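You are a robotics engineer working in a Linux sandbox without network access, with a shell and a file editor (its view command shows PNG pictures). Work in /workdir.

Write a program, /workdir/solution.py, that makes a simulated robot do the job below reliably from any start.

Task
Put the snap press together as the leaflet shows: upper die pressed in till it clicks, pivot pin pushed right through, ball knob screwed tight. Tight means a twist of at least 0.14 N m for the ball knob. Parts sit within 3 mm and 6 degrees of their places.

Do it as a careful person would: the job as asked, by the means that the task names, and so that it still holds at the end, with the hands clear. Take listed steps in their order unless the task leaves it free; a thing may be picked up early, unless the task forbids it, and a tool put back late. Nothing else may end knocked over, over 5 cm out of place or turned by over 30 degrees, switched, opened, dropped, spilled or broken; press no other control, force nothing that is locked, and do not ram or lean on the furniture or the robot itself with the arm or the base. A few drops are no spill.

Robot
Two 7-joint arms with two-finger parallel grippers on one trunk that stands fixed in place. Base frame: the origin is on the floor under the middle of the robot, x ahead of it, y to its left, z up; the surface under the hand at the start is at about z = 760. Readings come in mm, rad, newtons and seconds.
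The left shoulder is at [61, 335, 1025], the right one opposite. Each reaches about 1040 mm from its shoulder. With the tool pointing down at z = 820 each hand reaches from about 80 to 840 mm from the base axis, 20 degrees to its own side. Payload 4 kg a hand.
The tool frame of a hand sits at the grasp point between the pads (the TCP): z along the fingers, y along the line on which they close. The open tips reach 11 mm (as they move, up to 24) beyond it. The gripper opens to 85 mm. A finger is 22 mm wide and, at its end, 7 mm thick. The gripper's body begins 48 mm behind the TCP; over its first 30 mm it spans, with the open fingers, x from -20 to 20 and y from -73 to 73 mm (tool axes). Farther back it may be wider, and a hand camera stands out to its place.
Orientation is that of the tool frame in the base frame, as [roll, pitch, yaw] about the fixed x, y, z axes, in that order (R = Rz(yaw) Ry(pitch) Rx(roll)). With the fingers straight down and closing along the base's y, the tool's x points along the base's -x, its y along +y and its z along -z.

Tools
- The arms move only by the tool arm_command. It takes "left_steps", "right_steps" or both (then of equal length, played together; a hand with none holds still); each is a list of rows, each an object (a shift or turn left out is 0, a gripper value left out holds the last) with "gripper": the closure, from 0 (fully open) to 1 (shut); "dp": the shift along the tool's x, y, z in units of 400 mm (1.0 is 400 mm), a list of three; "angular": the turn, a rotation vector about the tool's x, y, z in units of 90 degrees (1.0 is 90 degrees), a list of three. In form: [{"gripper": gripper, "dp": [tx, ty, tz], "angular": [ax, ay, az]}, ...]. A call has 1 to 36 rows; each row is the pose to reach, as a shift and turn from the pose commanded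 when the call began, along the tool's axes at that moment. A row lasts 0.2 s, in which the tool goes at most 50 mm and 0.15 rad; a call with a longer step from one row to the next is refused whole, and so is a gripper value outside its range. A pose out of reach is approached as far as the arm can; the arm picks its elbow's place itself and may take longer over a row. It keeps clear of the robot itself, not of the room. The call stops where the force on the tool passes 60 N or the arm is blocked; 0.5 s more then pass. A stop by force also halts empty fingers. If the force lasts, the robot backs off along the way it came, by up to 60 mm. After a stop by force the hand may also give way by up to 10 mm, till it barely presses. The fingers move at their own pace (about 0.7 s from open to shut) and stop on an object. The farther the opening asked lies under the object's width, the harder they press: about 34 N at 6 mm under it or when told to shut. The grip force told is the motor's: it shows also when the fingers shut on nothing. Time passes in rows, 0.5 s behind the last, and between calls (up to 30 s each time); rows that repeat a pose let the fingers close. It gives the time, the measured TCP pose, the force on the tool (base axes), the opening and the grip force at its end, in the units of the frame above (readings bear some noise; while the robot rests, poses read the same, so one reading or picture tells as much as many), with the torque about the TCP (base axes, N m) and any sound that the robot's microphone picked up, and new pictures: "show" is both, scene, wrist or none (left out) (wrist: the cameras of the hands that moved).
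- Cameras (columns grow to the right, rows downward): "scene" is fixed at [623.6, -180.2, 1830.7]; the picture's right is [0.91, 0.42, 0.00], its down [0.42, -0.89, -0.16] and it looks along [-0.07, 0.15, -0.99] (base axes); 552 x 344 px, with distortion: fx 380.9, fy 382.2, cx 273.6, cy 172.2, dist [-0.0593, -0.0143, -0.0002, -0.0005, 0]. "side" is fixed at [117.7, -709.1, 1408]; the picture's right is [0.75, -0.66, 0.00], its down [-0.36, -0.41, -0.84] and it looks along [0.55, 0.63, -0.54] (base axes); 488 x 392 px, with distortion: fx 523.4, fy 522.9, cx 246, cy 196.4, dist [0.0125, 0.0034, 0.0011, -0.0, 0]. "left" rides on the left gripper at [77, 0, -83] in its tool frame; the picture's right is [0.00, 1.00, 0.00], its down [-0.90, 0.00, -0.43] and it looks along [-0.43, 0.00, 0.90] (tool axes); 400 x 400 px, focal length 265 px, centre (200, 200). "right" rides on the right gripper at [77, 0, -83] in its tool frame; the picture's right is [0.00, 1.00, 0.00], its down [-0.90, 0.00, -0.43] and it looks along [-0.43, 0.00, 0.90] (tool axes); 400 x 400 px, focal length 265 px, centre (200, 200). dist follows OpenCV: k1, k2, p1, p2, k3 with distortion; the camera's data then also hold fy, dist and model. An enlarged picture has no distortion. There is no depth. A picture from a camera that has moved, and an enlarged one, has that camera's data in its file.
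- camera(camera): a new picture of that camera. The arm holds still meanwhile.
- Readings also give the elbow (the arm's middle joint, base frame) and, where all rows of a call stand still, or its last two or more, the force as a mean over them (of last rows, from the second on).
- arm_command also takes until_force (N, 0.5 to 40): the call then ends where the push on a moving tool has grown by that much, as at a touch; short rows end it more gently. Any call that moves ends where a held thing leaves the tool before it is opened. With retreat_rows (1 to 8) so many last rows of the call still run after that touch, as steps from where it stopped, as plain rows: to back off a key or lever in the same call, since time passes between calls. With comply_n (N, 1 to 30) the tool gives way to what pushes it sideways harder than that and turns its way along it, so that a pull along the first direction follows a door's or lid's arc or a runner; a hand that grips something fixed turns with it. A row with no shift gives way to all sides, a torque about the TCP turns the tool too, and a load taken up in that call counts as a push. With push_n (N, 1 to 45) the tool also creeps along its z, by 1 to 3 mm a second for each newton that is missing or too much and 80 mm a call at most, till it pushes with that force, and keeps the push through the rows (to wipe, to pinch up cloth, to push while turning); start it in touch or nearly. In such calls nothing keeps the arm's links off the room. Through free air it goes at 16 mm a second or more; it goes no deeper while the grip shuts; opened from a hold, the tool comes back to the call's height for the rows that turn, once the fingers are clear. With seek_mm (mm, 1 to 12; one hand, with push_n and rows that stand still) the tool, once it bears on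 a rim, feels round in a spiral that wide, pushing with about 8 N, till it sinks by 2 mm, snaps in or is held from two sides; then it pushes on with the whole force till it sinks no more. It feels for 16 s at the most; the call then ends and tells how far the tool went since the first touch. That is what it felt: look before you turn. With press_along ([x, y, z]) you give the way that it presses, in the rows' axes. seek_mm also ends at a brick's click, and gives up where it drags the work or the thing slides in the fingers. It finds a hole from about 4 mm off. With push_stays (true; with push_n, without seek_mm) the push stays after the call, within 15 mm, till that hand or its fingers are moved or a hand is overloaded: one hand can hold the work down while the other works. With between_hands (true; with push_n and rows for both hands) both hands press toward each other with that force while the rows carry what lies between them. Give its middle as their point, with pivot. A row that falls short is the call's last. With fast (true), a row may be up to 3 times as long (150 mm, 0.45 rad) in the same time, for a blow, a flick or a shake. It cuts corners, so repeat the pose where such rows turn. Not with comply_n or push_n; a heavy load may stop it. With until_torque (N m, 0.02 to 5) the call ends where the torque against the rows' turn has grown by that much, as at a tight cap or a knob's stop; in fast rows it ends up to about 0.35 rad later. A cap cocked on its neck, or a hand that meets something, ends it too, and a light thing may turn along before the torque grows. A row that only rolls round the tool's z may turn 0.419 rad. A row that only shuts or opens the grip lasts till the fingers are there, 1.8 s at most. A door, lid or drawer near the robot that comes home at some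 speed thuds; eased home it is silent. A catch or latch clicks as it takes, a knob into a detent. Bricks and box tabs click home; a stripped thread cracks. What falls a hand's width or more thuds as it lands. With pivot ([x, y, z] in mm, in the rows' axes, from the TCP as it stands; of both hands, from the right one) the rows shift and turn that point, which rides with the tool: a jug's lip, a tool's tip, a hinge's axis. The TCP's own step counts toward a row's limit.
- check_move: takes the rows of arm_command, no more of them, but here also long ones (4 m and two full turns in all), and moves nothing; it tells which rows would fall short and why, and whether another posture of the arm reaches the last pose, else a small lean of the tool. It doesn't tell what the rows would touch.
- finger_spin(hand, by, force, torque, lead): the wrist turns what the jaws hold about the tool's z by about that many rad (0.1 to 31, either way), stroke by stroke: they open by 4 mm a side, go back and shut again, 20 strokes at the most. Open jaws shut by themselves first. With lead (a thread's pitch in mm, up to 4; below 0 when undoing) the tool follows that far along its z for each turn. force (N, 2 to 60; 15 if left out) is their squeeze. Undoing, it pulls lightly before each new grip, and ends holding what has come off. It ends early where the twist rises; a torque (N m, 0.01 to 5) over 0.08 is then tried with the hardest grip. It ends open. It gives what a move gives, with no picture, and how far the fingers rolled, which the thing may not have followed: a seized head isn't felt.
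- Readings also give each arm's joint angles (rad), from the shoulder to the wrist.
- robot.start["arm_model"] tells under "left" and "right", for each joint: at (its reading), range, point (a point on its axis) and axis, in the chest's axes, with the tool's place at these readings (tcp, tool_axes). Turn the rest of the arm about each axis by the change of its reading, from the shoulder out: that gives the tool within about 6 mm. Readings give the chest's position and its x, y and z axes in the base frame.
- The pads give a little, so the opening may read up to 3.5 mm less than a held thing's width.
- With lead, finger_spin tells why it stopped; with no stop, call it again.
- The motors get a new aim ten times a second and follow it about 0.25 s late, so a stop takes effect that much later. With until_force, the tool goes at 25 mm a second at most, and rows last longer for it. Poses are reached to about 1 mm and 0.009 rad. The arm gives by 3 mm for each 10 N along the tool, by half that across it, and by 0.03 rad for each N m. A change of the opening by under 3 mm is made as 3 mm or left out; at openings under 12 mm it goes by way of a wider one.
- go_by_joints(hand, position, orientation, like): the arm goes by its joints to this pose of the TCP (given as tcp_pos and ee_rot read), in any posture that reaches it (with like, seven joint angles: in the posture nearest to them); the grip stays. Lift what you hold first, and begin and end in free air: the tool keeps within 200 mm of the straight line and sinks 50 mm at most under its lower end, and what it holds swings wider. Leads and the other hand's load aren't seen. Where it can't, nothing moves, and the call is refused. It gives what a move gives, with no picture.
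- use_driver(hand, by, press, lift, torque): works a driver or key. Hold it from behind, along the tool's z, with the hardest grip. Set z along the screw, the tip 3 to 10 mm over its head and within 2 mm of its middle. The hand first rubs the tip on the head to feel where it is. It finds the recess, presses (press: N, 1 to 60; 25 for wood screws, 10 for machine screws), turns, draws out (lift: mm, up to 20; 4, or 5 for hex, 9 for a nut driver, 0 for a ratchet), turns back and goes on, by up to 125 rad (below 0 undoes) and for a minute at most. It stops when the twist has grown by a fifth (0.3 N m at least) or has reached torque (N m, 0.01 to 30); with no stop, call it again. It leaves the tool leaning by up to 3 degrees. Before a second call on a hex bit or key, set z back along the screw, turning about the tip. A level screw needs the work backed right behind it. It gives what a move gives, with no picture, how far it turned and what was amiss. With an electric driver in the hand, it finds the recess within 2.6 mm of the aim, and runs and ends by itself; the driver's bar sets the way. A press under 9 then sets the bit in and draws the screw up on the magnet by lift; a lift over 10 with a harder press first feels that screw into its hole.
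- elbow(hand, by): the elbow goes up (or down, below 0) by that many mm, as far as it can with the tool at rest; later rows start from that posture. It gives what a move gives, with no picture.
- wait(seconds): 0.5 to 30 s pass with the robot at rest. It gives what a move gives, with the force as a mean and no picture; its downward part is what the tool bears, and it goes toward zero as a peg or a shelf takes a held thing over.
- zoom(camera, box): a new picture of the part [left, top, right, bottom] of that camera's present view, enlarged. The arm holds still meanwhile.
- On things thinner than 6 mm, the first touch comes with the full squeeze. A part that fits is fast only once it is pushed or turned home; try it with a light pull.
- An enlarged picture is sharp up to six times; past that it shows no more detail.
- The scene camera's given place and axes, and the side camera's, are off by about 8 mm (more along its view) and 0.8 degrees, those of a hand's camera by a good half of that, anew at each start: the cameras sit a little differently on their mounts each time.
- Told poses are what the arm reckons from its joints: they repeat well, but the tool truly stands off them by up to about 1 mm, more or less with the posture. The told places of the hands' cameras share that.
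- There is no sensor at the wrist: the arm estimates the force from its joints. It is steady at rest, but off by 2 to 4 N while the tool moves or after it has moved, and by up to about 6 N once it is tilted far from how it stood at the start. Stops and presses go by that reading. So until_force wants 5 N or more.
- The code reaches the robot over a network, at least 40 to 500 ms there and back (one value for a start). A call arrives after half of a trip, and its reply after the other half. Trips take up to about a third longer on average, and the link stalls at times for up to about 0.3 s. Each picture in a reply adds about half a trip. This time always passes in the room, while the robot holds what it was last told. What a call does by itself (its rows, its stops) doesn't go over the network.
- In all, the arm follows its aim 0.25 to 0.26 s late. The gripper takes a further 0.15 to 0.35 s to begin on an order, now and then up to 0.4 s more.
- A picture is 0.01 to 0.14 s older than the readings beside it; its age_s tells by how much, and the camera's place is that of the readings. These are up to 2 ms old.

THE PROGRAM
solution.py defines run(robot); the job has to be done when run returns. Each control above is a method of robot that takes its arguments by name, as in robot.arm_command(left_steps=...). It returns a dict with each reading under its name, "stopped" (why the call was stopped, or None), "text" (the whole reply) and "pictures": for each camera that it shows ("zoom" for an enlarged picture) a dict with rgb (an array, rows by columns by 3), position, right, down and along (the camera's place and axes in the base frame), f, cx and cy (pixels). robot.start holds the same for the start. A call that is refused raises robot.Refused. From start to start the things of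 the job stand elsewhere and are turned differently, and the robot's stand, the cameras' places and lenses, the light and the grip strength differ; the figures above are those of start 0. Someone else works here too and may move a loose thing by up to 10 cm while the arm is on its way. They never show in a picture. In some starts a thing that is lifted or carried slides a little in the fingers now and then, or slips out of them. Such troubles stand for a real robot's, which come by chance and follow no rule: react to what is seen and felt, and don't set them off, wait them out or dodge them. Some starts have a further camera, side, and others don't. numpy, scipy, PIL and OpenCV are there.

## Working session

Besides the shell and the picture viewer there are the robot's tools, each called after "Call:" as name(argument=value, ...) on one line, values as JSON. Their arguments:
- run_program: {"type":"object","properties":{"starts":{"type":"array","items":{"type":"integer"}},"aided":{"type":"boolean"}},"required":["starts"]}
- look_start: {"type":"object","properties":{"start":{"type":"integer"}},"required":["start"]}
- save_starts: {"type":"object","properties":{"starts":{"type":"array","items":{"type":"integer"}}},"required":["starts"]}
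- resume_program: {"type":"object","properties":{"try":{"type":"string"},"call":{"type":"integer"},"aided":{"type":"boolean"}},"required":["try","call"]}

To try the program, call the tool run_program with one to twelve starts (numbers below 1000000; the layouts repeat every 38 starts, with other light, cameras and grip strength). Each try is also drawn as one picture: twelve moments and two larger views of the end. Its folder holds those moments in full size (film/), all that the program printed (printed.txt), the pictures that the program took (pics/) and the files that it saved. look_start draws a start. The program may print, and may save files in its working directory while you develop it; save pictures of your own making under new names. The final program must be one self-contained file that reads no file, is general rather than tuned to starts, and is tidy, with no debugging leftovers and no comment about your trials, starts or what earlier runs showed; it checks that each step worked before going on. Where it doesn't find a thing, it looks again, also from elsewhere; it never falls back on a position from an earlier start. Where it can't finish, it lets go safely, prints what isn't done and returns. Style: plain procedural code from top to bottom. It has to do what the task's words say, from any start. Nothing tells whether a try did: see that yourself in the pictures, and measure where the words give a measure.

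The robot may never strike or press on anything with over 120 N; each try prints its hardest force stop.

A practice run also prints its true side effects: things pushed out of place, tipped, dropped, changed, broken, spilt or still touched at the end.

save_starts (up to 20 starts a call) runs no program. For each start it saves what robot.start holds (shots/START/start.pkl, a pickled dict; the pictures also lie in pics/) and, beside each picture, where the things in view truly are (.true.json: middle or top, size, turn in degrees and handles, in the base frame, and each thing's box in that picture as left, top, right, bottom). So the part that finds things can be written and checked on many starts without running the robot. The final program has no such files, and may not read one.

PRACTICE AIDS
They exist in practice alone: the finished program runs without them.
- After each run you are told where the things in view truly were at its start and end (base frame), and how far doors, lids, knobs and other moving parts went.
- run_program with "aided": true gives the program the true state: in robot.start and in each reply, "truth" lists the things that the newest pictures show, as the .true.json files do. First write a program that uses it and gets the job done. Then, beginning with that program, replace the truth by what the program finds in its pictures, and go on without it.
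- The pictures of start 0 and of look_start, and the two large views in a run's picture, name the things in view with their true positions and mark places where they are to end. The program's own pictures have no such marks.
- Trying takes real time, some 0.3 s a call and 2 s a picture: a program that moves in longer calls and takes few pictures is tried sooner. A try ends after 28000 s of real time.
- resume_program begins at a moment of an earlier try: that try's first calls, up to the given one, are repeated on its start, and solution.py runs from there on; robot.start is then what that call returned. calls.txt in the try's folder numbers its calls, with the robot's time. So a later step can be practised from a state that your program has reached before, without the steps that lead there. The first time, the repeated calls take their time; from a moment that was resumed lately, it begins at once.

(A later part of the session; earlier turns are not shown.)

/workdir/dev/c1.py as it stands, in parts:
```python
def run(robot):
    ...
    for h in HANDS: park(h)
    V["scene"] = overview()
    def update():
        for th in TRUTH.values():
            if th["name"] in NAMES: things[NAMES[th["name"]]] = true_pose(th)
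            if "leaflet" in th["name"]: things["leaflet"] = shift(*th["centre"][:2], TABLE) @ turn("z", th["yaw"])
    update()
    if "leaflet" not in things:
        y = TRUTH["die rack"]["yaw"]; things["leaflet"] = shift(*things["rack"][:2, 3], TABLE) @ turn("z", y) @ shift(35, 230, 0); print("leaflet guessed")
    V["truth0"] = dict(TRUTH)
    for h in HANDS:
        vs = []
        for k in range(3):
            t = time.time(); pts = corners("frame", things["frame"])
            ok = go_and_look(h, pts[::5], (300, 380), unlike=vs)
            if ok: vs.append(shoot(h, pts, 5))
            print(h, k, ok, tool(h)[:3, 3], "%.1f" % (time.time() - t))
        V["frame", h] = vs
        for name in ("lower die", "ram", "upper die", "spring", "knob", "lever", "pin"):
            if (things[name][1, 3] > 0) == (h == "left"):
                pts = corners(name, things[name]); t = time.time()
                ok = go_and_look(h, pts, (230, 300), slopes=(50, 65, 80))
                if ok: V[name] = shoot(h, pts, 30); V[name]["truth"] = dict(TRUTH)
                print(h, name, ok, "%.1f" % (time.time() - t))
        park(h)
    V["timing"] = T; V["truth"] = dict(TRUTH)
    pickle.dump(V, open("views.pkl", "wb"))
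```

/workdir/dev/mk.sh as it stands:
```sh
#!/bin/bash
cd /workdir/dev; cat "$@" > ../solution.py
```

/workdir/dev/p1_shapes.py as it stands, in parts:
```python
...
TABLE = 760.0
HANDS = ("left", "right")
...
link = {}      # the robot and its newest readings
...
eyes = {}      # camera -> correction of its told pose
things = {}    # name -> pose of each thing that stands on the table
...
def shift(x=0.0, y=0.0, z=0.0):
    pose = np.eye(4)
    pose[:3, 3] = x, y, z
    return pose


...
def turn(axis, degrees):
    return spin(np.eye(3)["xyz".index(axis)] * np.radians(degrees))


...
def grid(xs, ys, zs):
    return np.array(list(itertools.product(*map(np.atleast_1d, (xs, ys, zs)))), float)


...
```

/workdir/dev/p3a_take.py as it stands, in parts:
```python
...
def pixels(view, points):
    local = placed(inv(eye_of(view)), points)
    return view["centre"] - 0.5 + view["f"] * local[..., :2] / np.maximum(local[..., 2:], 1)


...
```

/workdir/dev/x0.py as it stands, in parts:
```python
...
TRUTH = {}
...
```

```bash
cd /workdir && python3 - <<'E'
import pickle,cv2,numpy as np,sys
V=pickle.load(open('runs/023_start39/views.pkl','rb'))
print(V.keys()); print(V['scene']['rgb'].shape)
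cv2.imwrite('pics/a.png',V['scene']['rgb'][...,::-1])
ims=[v['rgb'] for h in ('left','right') for v in V['frame',h]]+[V[k]['rgb'] for k in V if isinstance(k,str) and k in ("lower die", "ram", "upper die", "spring", "knob", "lever", "pin")]
while len(ims)%5: ims.append(ims[0]*0)
cv2.imwrite('pics/b.png',np.vstack([np.hstack(ims[i:i+5]) for i in range(0,len(ims),5)])[...,::-1])
for q0,q1,like,t in V['timing']: print(np.abs(q1-q0).max().round(2),np.abs(q1-like).max().round(2),round(t,1))
print(V['truth'].keys())
E
```

```text
dict_keys(['scene', 'truth0', ('frame', 'left'), 'lower die', 'ram', 'upper die', 'spring', 'knob', ('frame', 'right'), 'lever', 'pin', 'timing', 'truth'])
(1032, 1656, 3)
0.22 0.03 1.5
0.23 0.03 1.6
0.23 0.03 1.6
0.23 0.04 1.5
0.34 0.01 1.7
0.33 0.01 1.6
0.34 0.0 1.7
0.32 0.03 1.6
0.45 0.01 4.0
0.44 0.01 2.0
0.44 0.0 2.0
0.44 0.01 1.9
0.64 0.02 3.1
0.64 0.03 2.6
0.9 0.03 3.8
0.86 0.01 3.3
0.35 0.01 2.1
0.17 0.02 1.7
0.42 0.01 2.5
0.42 0.01 2.0
0.19 0.01 1.7
0.35 0.02 2.3
0.32 0.01 2.0
0.31 0.04 1.7
0.5 0.02 2.4
0.52 0.01 2.2
0.52 0.01 2.1
0.52 0.01 2.2
0.37 0.02 2.2
0.37 0.01 1.9
0.37 0.01 1.8
0.37 0.01 1.9
0.43 0.03 2.5
0.44 0.03 2.1
0.55 0.03 2.5
0.34 0.03 2.3
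0.31 0.02 2.7
0.28 0.01 1.6
0.28 0.01 1.7
0.29 0.04 1.6
dict_keys(['snap press frame', 'lower die', 'return spring', 'square ram', 'press lever', 'pivot pin', 'upper die', 'ball knob', 'die rack', 'lever rest', 'snap press leaflet', 'pin cradle', 'interfacing sheet'])
```

View /workdir/pics/a.png

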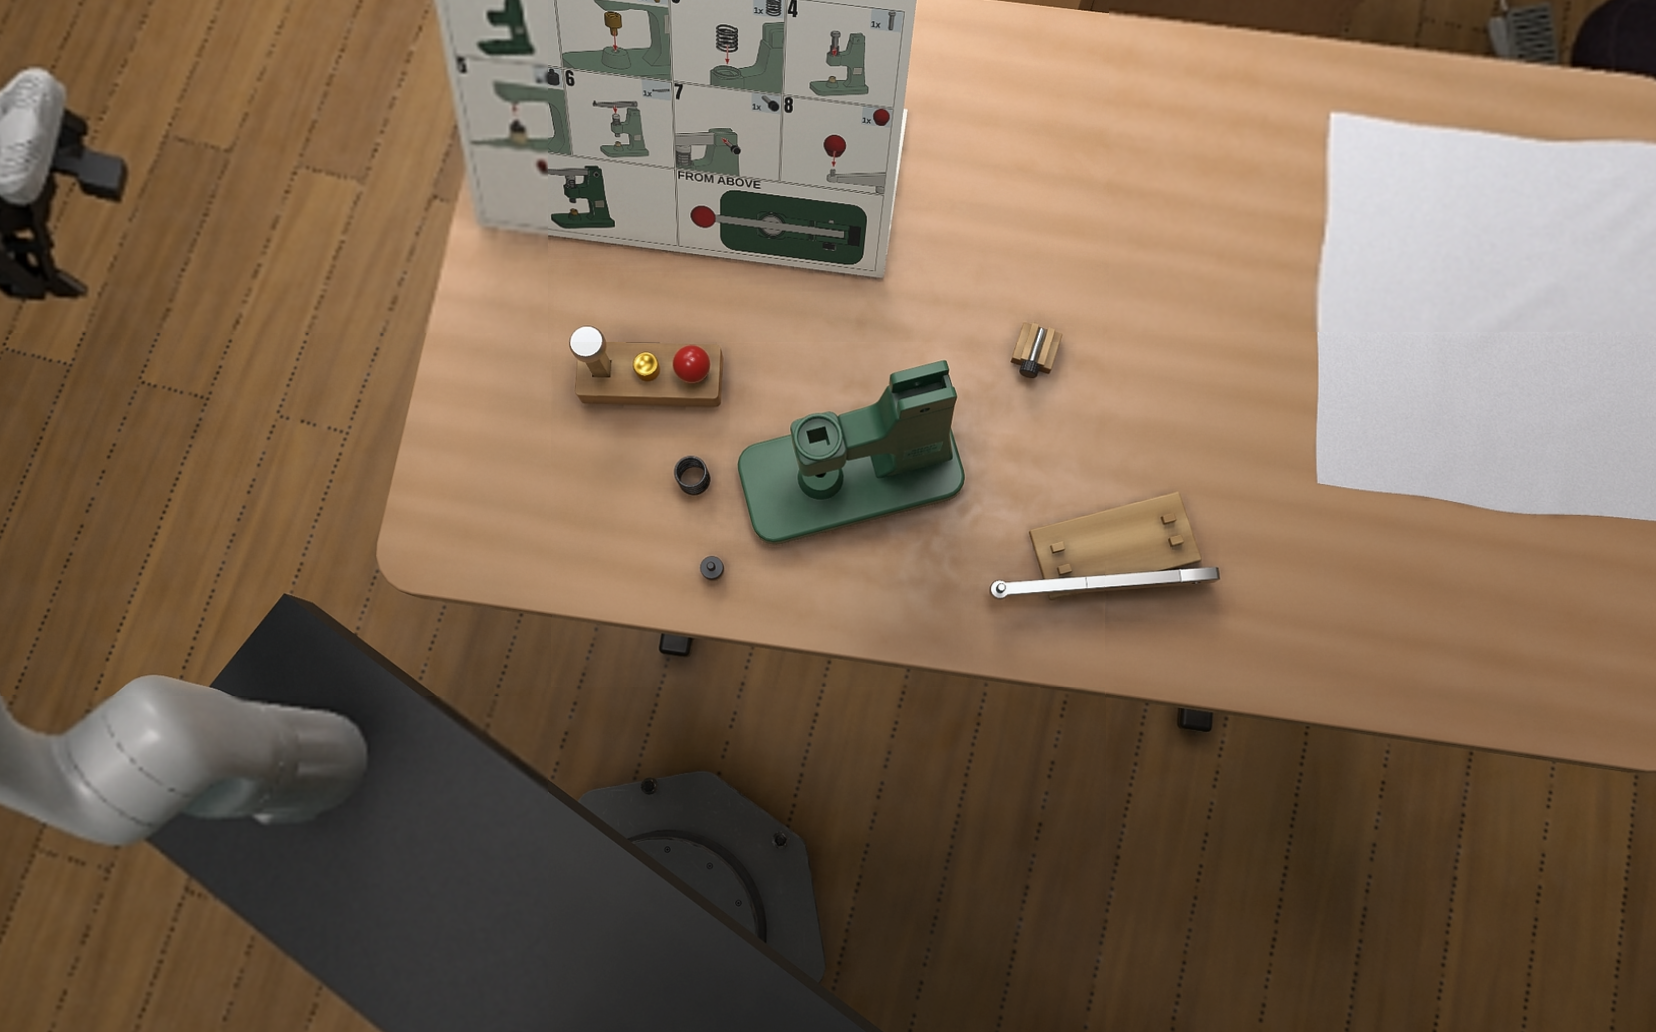

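View /workdir/pics/b.png

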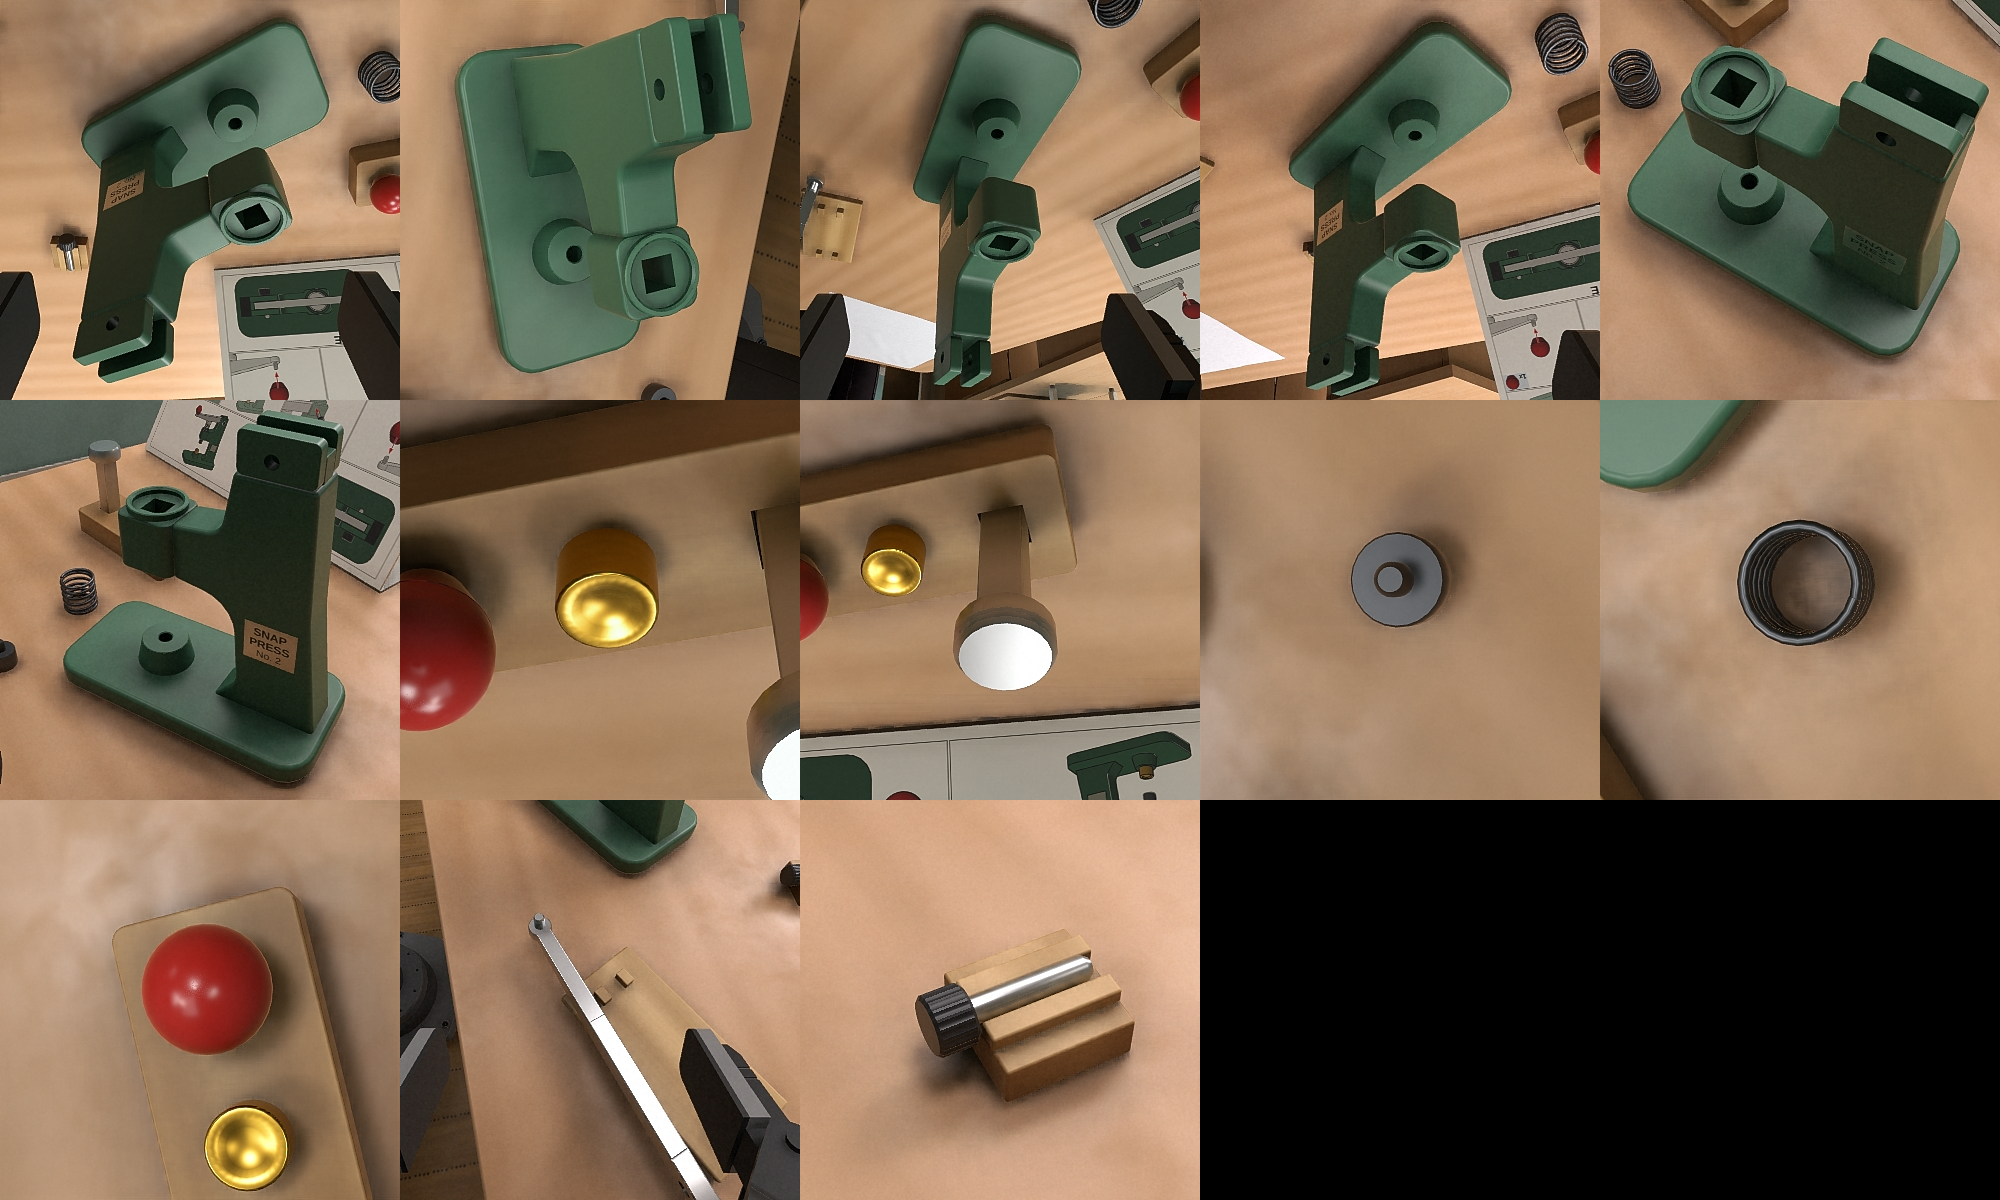

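```bash
cd /workdir && python3 - <<'E'
s=open('dev/c1.py').read()
s=s.replace('y = TRUTH["die rack"]["yaw"]; things["leaflet"] = shift(*things["rack"][:2, 3], TABLE) @ turn("z", y) @ shift(35, 230, 0); print("leaflet guessed")',
 'y = TRUTH["square ram"]["yaw"]; things["leaflet"] = shift(*things["ram"][:2, 3], TABLE) @ turn("z", y) @ shift(80, 230, 0); print("leaflet guessed")')
s=s.replace('''            if (things[name][1, 3] > 0) == (h == "left"):''','''            if name in things and (things[name][1, 3] > 0) == (h == "left"):''')
s=s.replace('''    V["timing"] = T;''','''    V["arm_model"] = robot.start["arm_model"]; V["chest"] = robot.start["chest position"]; V["link"] = {k: v for k, v in link.items() if k.startswith(HANDS)}
    V["timing"] = T;''')
open('dev/c1.py','w').write(s)
E
dev/mk.sh p1_shapes.py p2_arm.py p3a_take.py x0.py c1.py; python3 mont.py pics/a.png 5 400 $(for i in $(seq 0 19); do echo shots/$i/pics/000_scene.png; done)
```

```text
(no output)
```

View /workdir/pics/a.png

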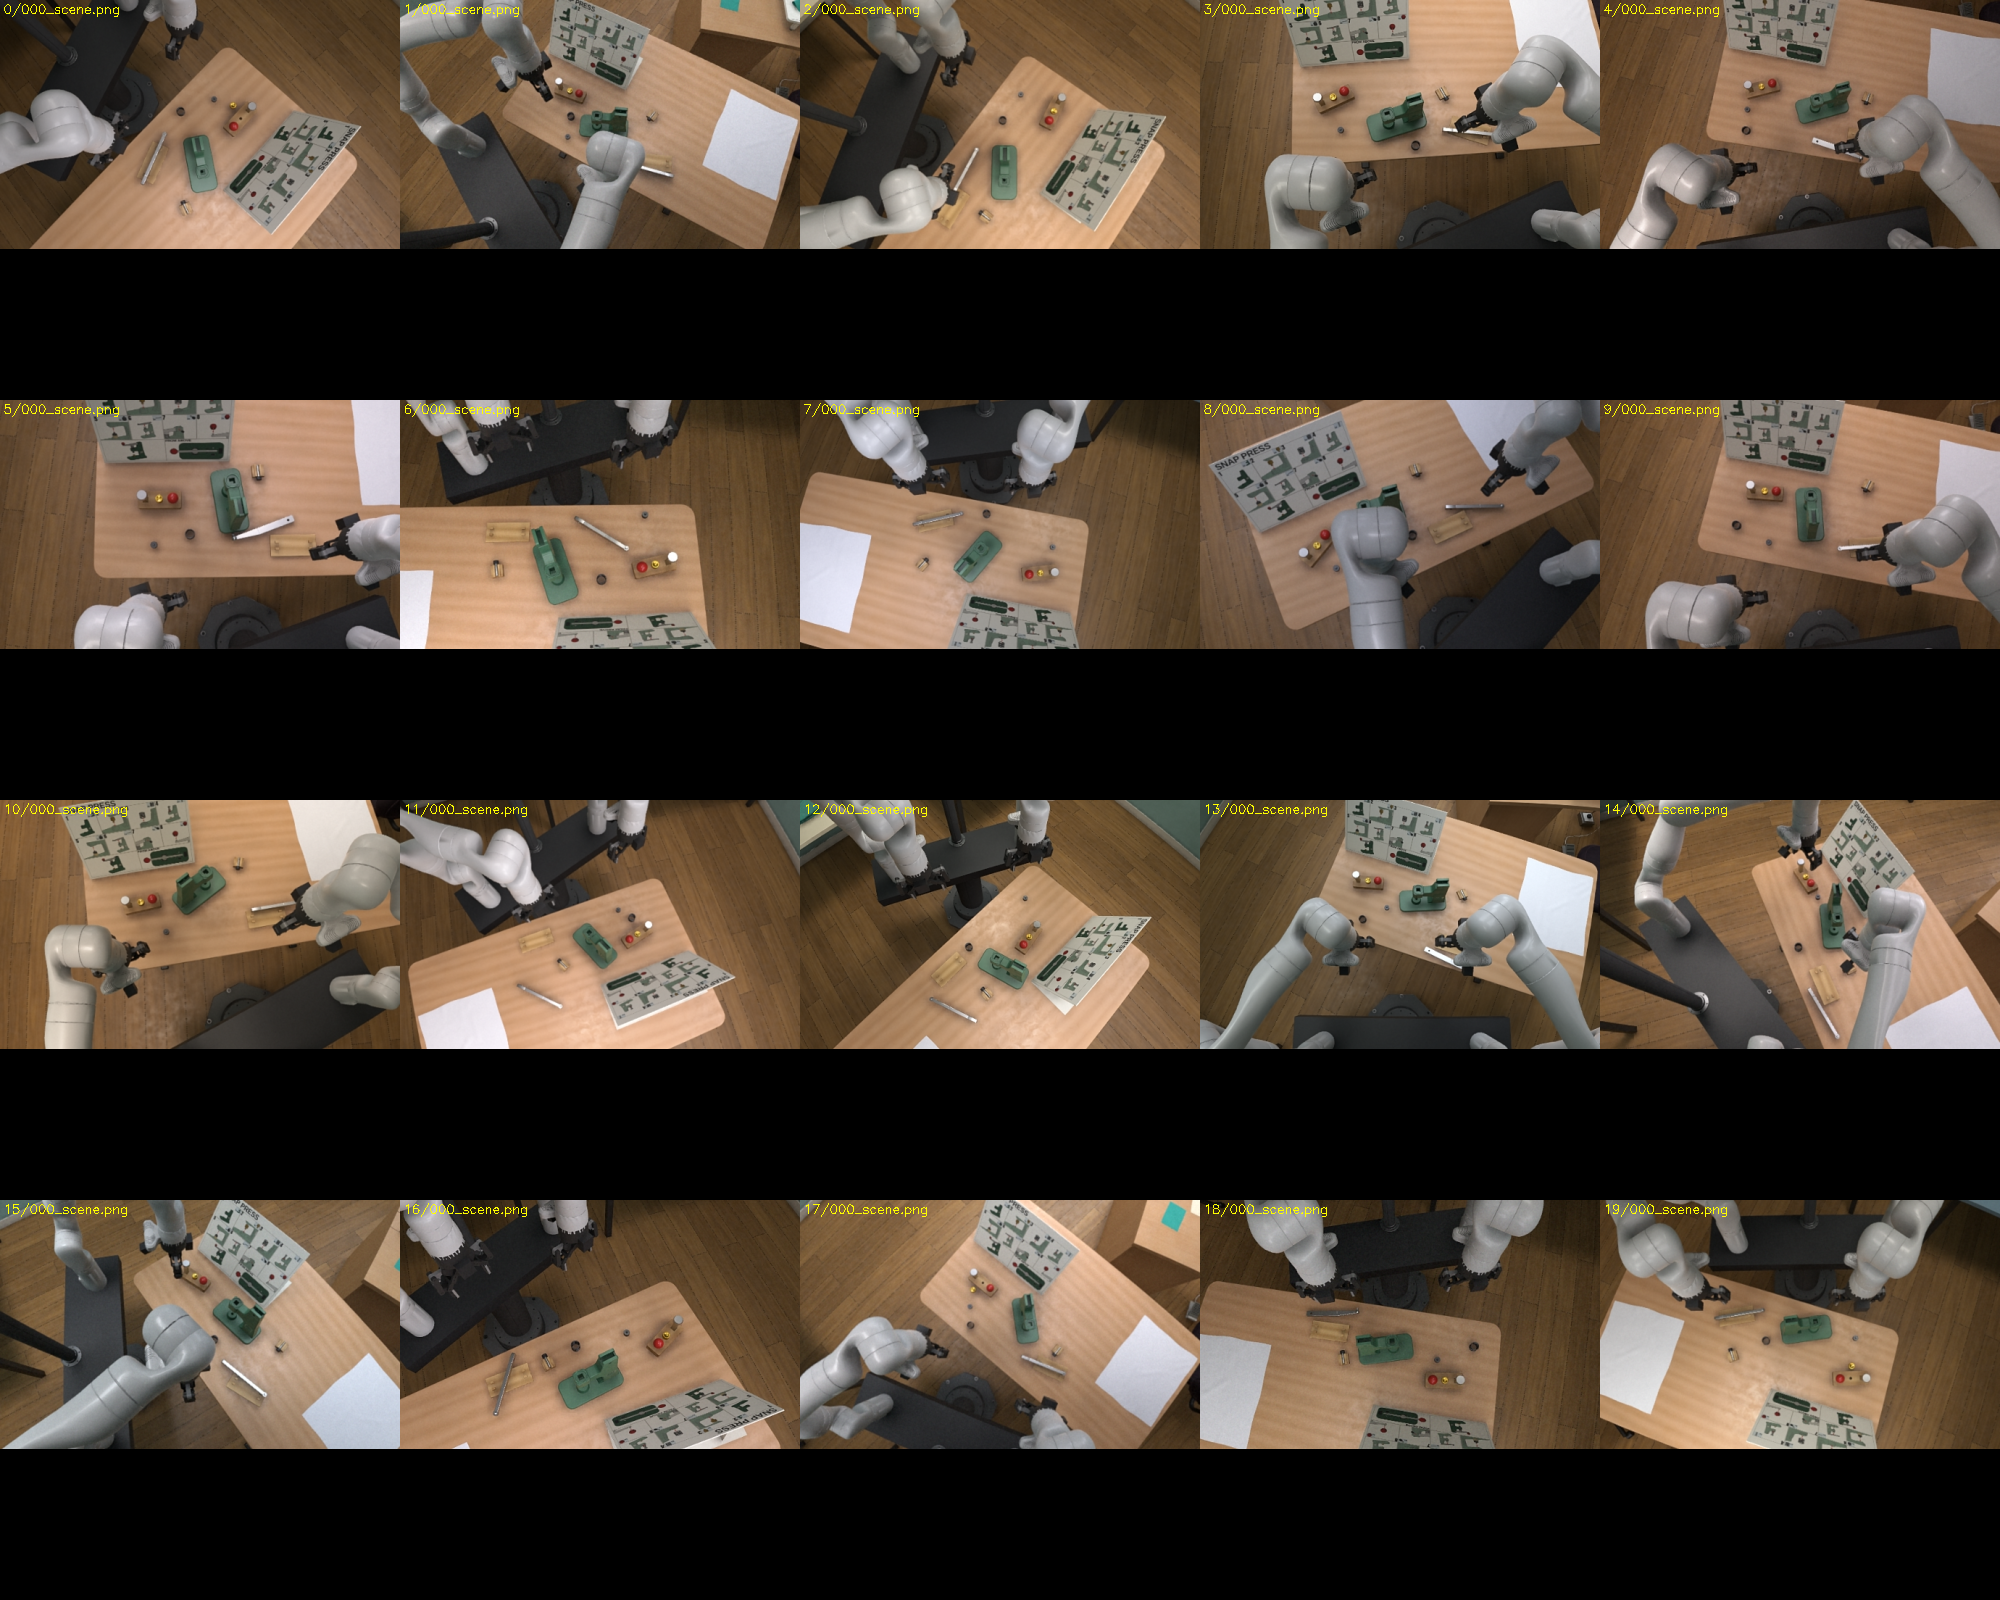

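Call:
run_program(starts=[38,40,41,42,43,44,45,46,47,48], aided=true)

```text
start 38: the program ran to its end; ended at 106 s after 62 calls; force stops 0; side effects: none; picture: runs/024_start38/film.png
truly, at the start (base frame, mm): snap press frame middle [634.0, -166.0, 872.0], turned 126.0 degrees; lower die middle [656.0, 89.0, 775.0], turned 101.0 degrees; return spring middle [482.0, -17.0, 776.0], turned -118.0 degrees; square ram middle [718.0, 97.0, 812.0], turned -108.0 degrees; press lever middle [468.0, -221.0, 785.0], turned -88.0 degrees; pivot pin middle [651.0, -334.0, 778.0], turned -131.0 degrees; upper die middle [579.0, 84.0, 772.0], turned -133.0 degrees; ball knob middle [690.0, 11.0, 804.0], turned -108.0 degrees; lever rest middle [469.0, -238.0, 768.0], turned -88.0 degrees; pin cradle middle [657.0, -340.0, 769.0], turned -130.0 degrees
truly, at the end (base frame, mm): snap press frame middle [634.0, -166.0, 872.0], turned 126.0 degrees; lower die middle [656.0, 89.0, 775.0], turned 101.0 degrees; return spring middle [482.0, -17.0, 776.0], turned -118.0 degrees; square ram middle [718.0, 97.0, 812.0], turned -108.0 degrees; press lever middle [468.0, -221.0, 785.0], turned -88.0 degrees; pivot pin middle [651.0, -334.0, 778.0], turned -131.0 degrees; upper die middle [579.0, 84.0, 772.0], turned -133.0 degrees; ball knob middle [690.0, 11.0, 804.0], turned -108.0 degrees; interfacing sheet middle [612.0, -813.0, 760.0], its own corners [[759.0, -1039.0, 760.0], [856.0, -712.0, 760.0], [472.0, -594.0, 760.0], [375.0, -922.0, 761.0]], 100% lying open
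leaflet guessed
left 0 True [ 511.  -159.5 1121.2] 7.2
left 1 True [ 628.    25.8 1082.6] 4.4
left 2 True [ 501.9 -105.4 1011.9] 6.5
left lower die True 6.8
left ram True 2.0
left upper die True 2.3
left knob True 2.3
right 0 True [ 478.2 -243.2 1083.1] 3.4
right 1 True [ 671.1 -229.  1048.8] 6.0
right 2 True [ 611.8  -66.4 1048.5] 7.4
right spring True 3.7
right lever True 2.8
right pin True 2.3

start 40: the program ran to its end; ended at 77 s after 49 calls; force stops 0; side effects: none; picture: runs/024_start40/film.png
truly, at the start (base frame, mm): snap press frame middle [597.0, 15.0, 872.0], turned 107.0 degrees; lower die middle [711.0, 303.0, 786.0], turned -100.0 degrees; return spring middle [528.0, 209.0, 776.0], turned 43.0 degrees; square ram middle [719.0, 348.0, 812.0], turned -100.0 degrees; press lever middle [451.0, -32.0, 779.0], turned -99.0 degrees; pivot pin middle [577.0, -164.0, 778.0], turned -109.0 degrees; upper die middle [565.0, 336.0, 772.0], turned -134.0 degrees; ball knob middle [703.0, 259.0, 804.0], turned -100.0 degrees; lever rest middle [448.0, -176.0, 768.0], turned -103.0 degrees; pin cradle middle [584.0, -167.0, 769.0], turned -109.0 degrees; die rack middle [711.0, 303.0, 779.0], turned -100.0 degrees
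truly, at the end (base frame, mm): snap press frame middle [597.0, 15.0, 872.0], turned 107.0 degrees; lower die middle [711.0, 303.0, 786.0], turned -100.0 degrees; return spring middle [528.0, 209.0, 776.0], turned 43.0 degrees; square ram middle [719.0, 348.0, 812.0], turned -100.0 degrees; press lever middle [451.0, -32.0, 779.0], turned -99.0 degrees; pivot pin middle [577.0, -164.0, 778.0], turned -109.0 degrees; upper die middle [565.0, 336.0, 772.0], turned -134.0 degrees; ball knob middle [703.0, 259.0, 804.0], turned -100.0 degrees; interfacing sheet middle [612.0, -613.0, 760.0], its own corners [[758.0, -839.0, 760.0], [855.0, -512.0, 760.0], [472.0, -395.0, 760.0], [375.0, -722.0, 761.0]], 100% lying open
leaflet guessed
left 0 True [ 450.    28.8 1104.8] 6.1
left 1 True [ 639.3  107.6 1049. ] 5.6
left 2 True [648.3 182.2 984.8] 2.7
left lower die True 3.6
left ram True 1.7
left upper die True 2.1
left spring True 2.3
left knob True 2.5
right 0 True [ 656.9 -138.7 1082.8] 6.0
right 1 True [ 483.8   -4.8 1121.5] 3.0
right 2 True [ 395.   29. 1058.] 3.6
right lever True 2.2
right pin True 2.1

start 41: the program ran to its end; ended at 94 s after 61 calls; force stops 0; side effects: none; picture: runs/024_start41/film.png
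truly, at the start (base frame, mm): snap press frame middle [587.0, 18.0, 872.0], turned -94.0 degrees; lower die middle [751.0, 199.0, 786.0], turned -86.0 degrees; return spring middle [481.0, -12.0, 776.0], turned -38.0 degrees; square ram middle [748.0, 244.0, 812.0], turned -86.0 degrees; press lever middle [447.0, -216.0, 785.0], turned 62.0 degrees; pivot pin middle [617.0, -181.0, 778.0], turned -85.0 degrees; upper die middle [634.0, 217.0, 772.0], turned -78.0 degrees; ball knob middle [754.0, 154.0, 804.0], turned -86.0 degrees; lever rest middle [459.0, -217.0, 768.0], turned -130.0 degrees; pin cradle middle [625.0, -181.0, 769.0], turned -85.0 degrees
truly, at the end (base frame, mm): snap press frame middle [587.0, 18.0, 872.0], turned -94.0 degrees; lower die middle [751.0, 199.0, 786.0], turned -86.0 degrees; return spring middle [481.0, -12.0, 776.0], turned -38.0 degrees; square ram middle [748.0, 244.0, 812.0], turned -86.0 degrees; press lever middle [447.0, -216.0, 785.0], turned 62.0 degrees; pivot pin middle [617.0, -181.0, 778.0], turned -85.0 degrees; upper die middle [634.0, 217.0, 772.0], turned -78.0 degrees; ball knob middle [754.0, 154.0, 804.0], turned -86.0 degrees; interfacing sheet middle [662.0, -713.0, 760.0], its own corners [[809.0, -939.0, 760.0], [906.0, -612.0, 760.0], [522.0, -494.0, 760.0], [425.0, -822.0, 761.0]], 100% lying open
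leaflet guessed
left 0 True [ 478.2  182.9 1058.1] 4.6
left 1 True [ 460.7   -1.6 1121.3] 6.5
left 2 True [629.6 158.4 984.4] 5.6
left lower die True 4.4
left ram True 1.5
left upper die True 1.7
left knob True 2.4
right 0 True [ 482.7    5.8 1043.4] 7.2
right 1 True [472.4 124.9 984.4] 7.1
right 2 True [ 597.   -91.  1043.5] 6.2
right spring True 4.4
right lever True 2.8
right pin True 2.2

start 42: the program ran to its end; ended at 120 s after 71 calls; force stops 0; side effects: none; picture: runs/024_start42/film.png
truly, at the start (base frame, mm): snap press frame middle [630.0, -120.0, 872.0], turned -84.0 degrees; lower die middle [745.0, 110.0, 786.0], turned -85.0 degrees; return spring middle [582.0, 198.0, 776.0], turned 115.0 degrees; square ram middle [741.0, 154.0, 812.0], turned -85.0 degrees; press lever middle [447.0, -150.0, 768.0], turned 62.0 degrees; pivot pin middle [630.0, -308.0, 778.0], turned -121.0 degrees; upper die middle [667.0, 183.0, 772.0], turned -86.0 degrees; ball knob middle [749.0, 65.0, 804.0], turned -85.0 degrees; lever rest middle [473.0, -272.0, 768.0], turned -108.0 degrees; pin cradle middle [637.0, -313.0, 769.0], turned -121.0 degrees
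truly, at the end (base frame, mm): snap press frame middle [630.0, -120.0, 872.0], turned -84.0 degrees; lower die middle [745.0, 110.0, 786.0], turned -85.0 degrees; return spring middle [582.0, 198.0, 776.0], turned 115.0 degrees; square ram middle [741.0, 154.0, 812.0], turned -85.0 degrees; press lever middle [447.0, -150.0, 768.0], turned 62.0 degrees; pivot pin middle [630.0, -308.0, 778.0], turned -121.0 degrees; upper die middle [667.0, 183.0, 772.0], turned -86.0 degrees; ball knob middle [749.0, 65.0, 804.0], turned -85.0 degrees; interfacing sheet middle [662.0, -763.0, 760.0], its own corners [[808.0, -989.0, 760.0], [905.0, -662.0, 760.0], [522.0, -545.0, 760.0], [425.0, -872.0, 761.0]], 100% lying open
leaflet guessed
left 0 True [ 434.4  -64.3 1058. ] 7.1
left 1 True [ 583.2  104.8 1002.9] 8.1
left 2 True [ 483.1 -208.7  985. ] 10.1
left lower die True 3.5
left ram True 2.0
left upper die True 2.2
left spring True 2.6
left knob True 2.4
right 0 True [ 476.3 -134.  1104. ] 6.2
right 1 True [565.   15.3 983.9] 9.0
right 2 True [ 619.6 -192.  1142. ] 6.4
right lever True 3.3
right pin True 3.6

start 43: the program ran to its end; ended at 120 s after 72 calls; force stops 0; side effects: none; picture: runs/024_start43/film.png
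truly, at the start (base frame, mm): snap press frame middle [627.0, -74.0, 872.0], turned 171.0 degrees; lower die middle [701.0, 141.0, 786.0], turned -108.0 degrees; return spring middle [564.0, 84.0, 776.0], turned 24.0 degrees; square ram middle [715.0, 184.0, 812.0], turned -108.0 degrees; press lever middle [509.0, -146.0, 768.0], turned -88.0 degrees; pivot pin middle [683.0, -194.0, 778.0], turned -103.0 degrees; upper die middle [569.0, 205.0, 772.0], turned -109.0 degrees; ball knob middle [687.0, 99.0, 804.0], turned -108.0 degrees; die rack middle [701.0, 141.0, 779.0], turned -108.0 degrees; lever rest middle [423.0, -222.0, 768.0], turned -108.0 degrees
truly, at the end (base frame, mm): snap press frame middle [627.0, -74.0, 872.0], turned 171.0 degrees; lower die middle [701.0, 141.0, 786.0], turned -108.0 degrees; return spring middle [564.0, 84.0, 776.0], turned 24.0 degrees; square ram middle [715.0, 184.0, 812.0], turned -108.0 degrees; press lever middle [509.0, -146.0, 768.0], turned -88.0 degrees; pivot pin middle [683.0, -194.0, 778.0], turned -103.0 degrees; upper die middle [569.0, 205.0, 772.0], turned -109.0 degrees; ball knob middle [687.0, 99.0, 804.0], turned -108.0 degrees; interfacing sheet middle [612.0, -713.0, 760.0], its own corners [[759.0, -939.0, 760.0], [856.0, -612.0, 760.0], [472.0, -494.0, 760.0], [375.0, -822.0, 761.0]], 100% lying open
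leaflet guessed
left 0 True [641.1  80.6 999.6] 5.8
left 1 True [ 523.8 -155.7 1021.7] 9.8
left 2 True [ 697.4  144.  1030.2] 7.4
left lower die True 5.9
left ram True 2.1
left upper die True 2.0
left spring True 2.2
left knob True 2.3
right 0 True [ 582.3 -113.9 1142.3] 6.1
right 1 True [506.8  52.9 983.9] 9.1
right 2 True [ 545.7 -185.9 1012.8] 8.6
right lever True 3.0
right pin True 2.9

start 44: the program ran to its end; ended at 86 s after 58 calls; force stops 0; side effects: none; picture: runs/024_start44/film.png
truly, at the start (base frame, mm): snap press frame middle [554.0, -156.0, 872.0], turned -178.0 degrees; lower die middle [644.0, 155.0, 786.0], turned -96.0 degrees; return spring middle [630.0, -23.0, 776.0], turned 169.0 degrees; square ram middle [649.0, 200.0, 812.0], turned -96.0 degrees; press lever middle [483.0, 27.0, 777.0], turned -141.0 degrees; pivot pin middle [486.0, -335.0, 778.0], turned -99.0 degrees; upper die middle [466.0, 194.0, 772.0], turned -90.0 degrees; ball knob middle [639.0, 110.0, 804.0], turned -96.0 degrees; pin cradle middle [494.0, -337.0, 769.0], turned -99.0 degrees; lever rest middle [373.0, -272.0, 768.0], turned -108.0 degrees
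truly, at the end (base frame, mm): snap press frame middle [554.0, -156.0, 872.0], turned -178.0 degrees; lower die middle [644.0, 155.0, 786.0], turned -96.0 degrees; return spring middle [630.0, -23.0, 776.0], turned 169.0 degrees; square ram middle [649.0, 200.0, 812.0], turned -96.0 degrees; press lever middle [483.0, 27.0, 777.0], turned -141.0 degrees; pivot pin middle [486.0, -335.0, 778.0], turned -99.0 degrees; upper die middle [466.0, 194.0, 772.0], turned -90.0 degrees; ball knob middle [639.0, 110.0, 804.0], turned -96.0 degrees; interfacing sheet middle [562.0, -763.0, 760.0], its own corners [[709.0, -989.0, 760.0], [806.0, -662.0, 760.0], [422.0, -544.0, 760.0], [325.0, -872.0, 761.0]], 100% lying open; pin cradle middle [494.0, -337.0, 769.0], turned -99.0 degrees
leaflet guessed
left 0 True [ 582.9   87.3 1003. ] 3.8
left 1 True [ 484.9 -134.9 1142.5] 6.5
left 2 True [639.5 -23.4 984.1] 4.4
left lower die True 3.8
left ram True 1.7
left upper die True 2.5
left knob True 2.1
right 0 True [ 515.6 -293.8 1107. ] 4.4
right 1 True [ 485.7  -34.7 1021.1] 9.2
right 2 True [ 588.1 -133.1 1062.8] 3.6
right spring True 2.4
right lever True 3.3
right pin True 4.3

start 45: the program ran to its end; ended at 93 s after 62 calls; force stops 0; side effects: none; picture: runs/024_start45/film.png
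truly, at the start (base frame, mm): snap press frame middle [615.0, -107.0, 872.0], turned -48.0 degrees; lower die middle [712.0, 128.0, 786.0], turned -92.0 degrees; return spring middle [446.0, -52.0, 776.0], turned -68.0 degrees; square ram middle [713.0, 173.0, 812.0], turned -92.0 degrees; press lever middle [443.0, -251.0, 785.0], turned -84.0 degrees; pivot pin middle [615.0, -330.0, 778.0], turned -140.0 degrees; upper die middle [617.0, 199.0, 772.0], turned -101.0 degrees; ball knob middle [711.0, 83.0, 804.0], turned -92.0 degrees; lever rest middle [445.0, -268.0, 768.0], turned -84.0 degrees; pin cradle middle [620.0, -337.0, 769.0], turned -140.0 degrees; die rack middle [712.0, 128.0, 779.0], turned -92.0 degrees
truly, at the end (base frame, mm): snap press frame middle [615.0, -107.0, 872.0], turned -48.0 degrees; lower die middle [712.0, 128.0, 786.0], turned -92.0 degrees; return spring middle [446.0, -52.0, 776.0], turned -68.0 degrees; square ram middle [713.0, 173.0, 812.0], turned -92.0 degrees; press lever middle [443.0, -251.0, 785.0], turned -84.0 degrees; pivot pin middle [615.0, -330.0, 778.0], turned -140.0 degrees; upper die middle [617.0, 199.0, 772.0], turned -101.0 degrees; ball knob middle [711.0, 83.0, 804.0], turned -92.0 degrees; interfacing sheet middle [612.0, -763.0, 760.0], its own corners [[759.0, -989.0, 760.0], [856.0, -662.0, 760.0], [472.0, -544.0, 760.0], [375.0, -872.0, 761.0]], 100% lying open
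leaflet guessed
left 0 True [ 428.2  -51.3 1058.4] 6.5
left 1 True [ 426.9 -238.3 1031.2] 6.9
left 2 True [ 648.1   -3.2 1120.5] 6.1
left lower die True 4.2
left ram True 1.6
left upper die True 2.2
left knob True 1.8
right 0 True [ 479.5 -171.4 1105.1] 5.4
right 1 True [ 513.6  -32.3 1012.2] 4.6
right 2 True [ 639.1 -164.6 1063.2] 5.2
right spring True 3.3
right lever True 2.4
right pin True 2.9

start 46: the program ran to its end; ended at 101 s after 66 calls; force stops 0; side effects: none; picture: runs/024_start46/film.png
truly, at the start (base frame, mm): snap press frame middle [630.0, -2.0, 872.0], turned -116.0 degrees; lower die middle [684.0, 215.0, 786.0], turned -81.0 degrees; return spring middle [493.0, -51.0, 776.0], turned -95.0 degrees; square ram middle [677.0, 259.0, 812.0], turned -81.0 degrees; press lever middle [414.0, -289.0, 777.0], turned 48.0 degrees; pivot pin middle [659.0, -232.0, 778.0], turned -116.0 degrees; upper die middle [587.0, 218.0, 772.0], turned -78.0 degrees; ball knob middle [692.0, 171.0, 804.0], turned -81.0 degrees; lever rest middle [423.0, -172.0, 768.0], turned -108.0 degrees; die rack middle [684.0, 215.0, 779.0], turned -81.0 degrees; pin cradle middle [667.0, -236.0, 769.0], turned -116.0 degrees
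truly, at the end (base frame, mm): snap press frame middle [630.0, -2.0, 872.0], turned -116.0 degrees; lower die middle [684.0, 215.0, 786.0], turned -81.0 degrees; return spring middle [493.0, -51.0, 776.0], turned -95.0 degrees; square ram middle [677.0, 259.0, 812.0], turned -81.0 degrees; press lever middle [414.0, -289.0, 777.0], turned 48.0 degrees; pivot pin middle [659.0, -232.0, 778.0], turned -116.0 degrees; upper die middle [587.0, 218.0, 772.0], turned -78.0 degrees; ball knob middle [692.0, 171.0, 804.0], turned -81.0 degrees; interfacing sheet middle [612.0, -663.0, 760.0], its own corners [[758.0, -889.0, 760.0], [855.0, -562.0, 760.0], [472.0, -445.0, 760.0], [375.0, -772.0, 761.0]], 100% lying open
leaflet guessed
left 0 True [ 507.2  127.7 1083.1] 5.2
left 1 True [613.3 150.3 984.3] 4.6
left 2 True [ 489.7  -58.  1011.8] 7.3
left lower die True 3.8
left ram True 1.8
left upper die True 2.1
left knob True 2.2
right 0 True [ 527.4   22.5 1043.4] 6.9
right 1 True [ 594.  -155.  1107.3] 4.0
right 2 True [511.1 108.  984.7] 9.6
right spring True 3.4
right lever True 3.1
right pin True 2.1

start 47: the program ran to its end; ended at 105 s after 66 calls; force stops 0; side effects: none; picture: runs/024_start47/film.png
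truly, at the start (base frame, mm): snap press frame middle [655.0, 28.0, 872.0], turned 176.0 degrees; lower die middle [759.0, 187.0, 786.0], turned -102.0 degrees; return spring middle [647.0, 308.0, 776.0], turned 154.0 degrees; square ram middle [769.0, 231.0, 812.0], turned -102.0 degrees; press lever middle [503.0, -161.0, 785.0], turned -93.0 degrees; pivot pin middle [735.0, -211.0, 778.0], turned -126.0 degrees; upper die middle [567.0, 195.0, 772.0], turned -139.0 degrees; ball knob middle [750.0, 143.0, 804.0], turned -102.0 degrees; lever rest middle [502.0, -178.0, 768.0], turned -93.0 degrees
truly, at the end (base frame, mm): snap press frame middle [655.0, 28.0, 872.0], turned 176.0 degrees; lower die middle [759.0, 187.0, 786.0], turned -102.0 degrees; return spring middle [647.0, 308.0, 776.0], turned 154.0 degrees; square ram middle [769.0, 231.0, 812.0], turned -102.0 degrees; press lever middle [503.0, -161.0, 785.0], turned -93.0 degrees; pivot pin middle [735.0, -211.0, 778.0], turned -126.0 degrees; upper die middle [567.0, 195.0, 772.0], turned -139.0 degrees; ball knob middle [750.0, 143.0, 804.0], turned -102.0 degrees; interfacing sheet middle [662.0, -663.0, 760.0], its own corners [[808.0, -889.0, 760.0], [905.0, -562.0, 760.0], [522.0, -445.0, 760.0], [425.0, -772.0, 761.0]], 100% lying open
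leaflet guessed
left 0 True [ 675.   158.9 1021.6] 6.0
left 1 True [ 586.2   51.  1142.1] 2.7
left 2 True [534.8 -83.8 984.5] 6.5
left lower die True 4.6
left ram True 2.0
left upper die True 4.4
left spring True 3.5
left knob True 2.8
right 0 True [ 566.7    6.9 1136.4] 9.1
right 1 True [534.1 154.4 984.3] 3.7
right 2 True [ 573.2  -85.1 1012.9] 8.5
right lever True 2.2
right pin True 3.3

start 48: the program ran to its end; ended at 105 s after 62 calls; force stops 0; side effects: none; picture: runs/024_start48/film.png
truly, at the start (base frame, mm): snap press frame middle [641.0, -29.0, 872.0], turned 101.0 degrees; lower die middle [694.0, 189.0, 786.0], turned -105.0 degrees; return spring middle [573.0, 313.0, 776.0], turned 41.0 degrees; square ram middle [705.0, 233.0, 812.0], turned -105.0 degrees; press lever middle [444.0, -267.0, 785.0], turned 72.0 degrees; pivot pin middle [665.0, -217.0, 778.0], turned -126.0 degrees; upper die middle [554.0, 155.0, 772.0], turned -88.0 degrees; ball knob middle [683.0, 146.0, 804.0], turned -105.0 degrees; lever rest middle [430.0, -210.0, 768.0], turned -108.0 degrees; pin cradle middle [671.0, -222.0, 769.0], turned -126.0 degrees
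truly, at the end (base frame, mm): snap press frame middle [641.0, -29.0, 872.0], turned 101.0 degrees; lower die middle [694.0, 189.0, 786.0], turned -105.0 degrees; return spring middle [573.0, 313.0, 776.0], turned 41.0 degrees; square ram middle [705.0, 233.0, 812.0], turned -105.0 degrees; press lever middle [444.0, -267.0, 785.0], turned 72.0 degrees; pivot pin middle [665.0, -217.0, 778.0], turned -126.0 degrees; upper die middle [554.0, 155.0, 772.0], turned -88.0 degrees; ball knob middle [683.0, 146.0, 804.0], turned -105.0 degrees; interfacing sheet middle [612.0, -663.0, 760.0], its own corners [[758.0, -889.0, 760.0], [855.0, -562.0, 760.0], [472.0, -445.0, 760.0], [375.0, -772.0, 761.0]], 100% lying open
leaflet guessed
left 0 True [ 529.7   18.5 1121.2] 6.7
left 1 True [ 702.3  153.6 1083. ] 2.9
left 2 True [ 527.6 -149.6 1082.8] 7.1
left lower die True 7.3
left ram True 1.9
left upper die True 3.2
left spring True 2.8
left knob True 2.7
right 0 True [ 693.4 -168.1  984.6] 7.1
right 1 True [ 529.   -48.1 1121.4] 3.6
right 2 True [ 644.3  -15.4 1069.5] 4.6
right lever True 3.3
right pin True 2.8
```

```bash
cd /workdir
cat > dev/off.py <<'E'
import sys,glob,pickle,json,os
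def build(*files):
    src="".join(open('/workdir/dev/'+f).read() for f in files); open('/tmp/sol_%d.py'%os.getpid(),'w').write(src)
    g={}; exec(compile(src,'/tmp/sol_%d.py'%os.getpid(),'exec'),g); return g
def sets():
    return {int(f.split('start')[1].split('/')[0]):f for f in sorted(glob.glob('/workdir/runs/02[345]_start*/views.pkl'))}
def load(n): return pickle.load(open(sets()[n],'rb'))
def mont(ims,cols,out,size=None):
    import cv2,numpy as np
    if size: ims=[cv2.resize(i,size,interpolation=cv2.INTER_AREA) for i in ims]
    ims=list(ims)
    while len(ims)%cols: ims.append(ims[0]*0)
    cv2.imwrite(out,np.vstack([np.hstack(ims[i:i+cols]) for i in range(0,len(ims),cols)])[...,::-1])
E
cd dev && cat > /tmp/a.py <<'E'
import sys; sys.path.insert(0,'/workdir/dev')
from off import *
globals().update(build('p1_shapes.py','p2_arm.py','p3a_take.py','x0.py'))
eyes.update(scene=np.eye(4),left=np.eye(4),right=np.eye(4))
ims=[]
for n in sets():
    V=load(n); v=V['scene']; T=V['truth']
    c=np.array(T['snap press frame']['centre']); c[2]=760
    yaw=T['lever rest']['yaw'] if 0 else 0
    P=grid(np.arange(950,250,-1.4),np.arange(480,-500,-1.4),760); uv=pixels(v,P).reshape(500,700,2).astype(np.float32)
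    im=cv2.remap(v['rgb'],uv[...,0],uv[...,1],cv2.INTER_LINEAR)
    L=np.log(cv2.GaussianBlur(im.astype(np.float32),(0,0),0.7)+4); a=L[...,0]-L[...,1]; b=L[...,1]-L[...,2]
    m=np.array([.28,.27])
    for _ in range(5):
        k=np.hypot(a-m[0],b-m[1])<0.13; m=np.array([np.median(a[k]),np.median(b[k])])
    print(n,m,np.exp(np.median(L[...,1][k])),a[k].std().round(3),b[k].std().round(3), [ (k2,T[k2]['centre'],T[k2]['yaw'],T[k2]['size']) for k2 in T if 'leaflet' in k2])
    vis=np.dstack([128+(a-m[0])*300,128+(L[...,1]-np.median(L[...,1][k]))*100,128+(b-m[1])*300]).clip(0,255).astype(np.uint8)
    if n in (38,42,44): ims+=[im,vis]
mont(ims,2,'/workdir/pics/a.png')
E
python3 /tmp/a.py
```

```text
Traceback (most recent call last):
  File "/tmp/a.py", line 10, in <module>
    P=grid(np.arange(950,250,-1.4),np.arange(480,-500,-1.4),760); uv=pixels(v,P).reshape(500,700,2).astype(np.float32)
                                                                     ~~~~~~~~~~~~~~~~~~~^^^^^^^^^^^
ValueError: cannot reshape array of size 701400 into shape (500,700,2)
```

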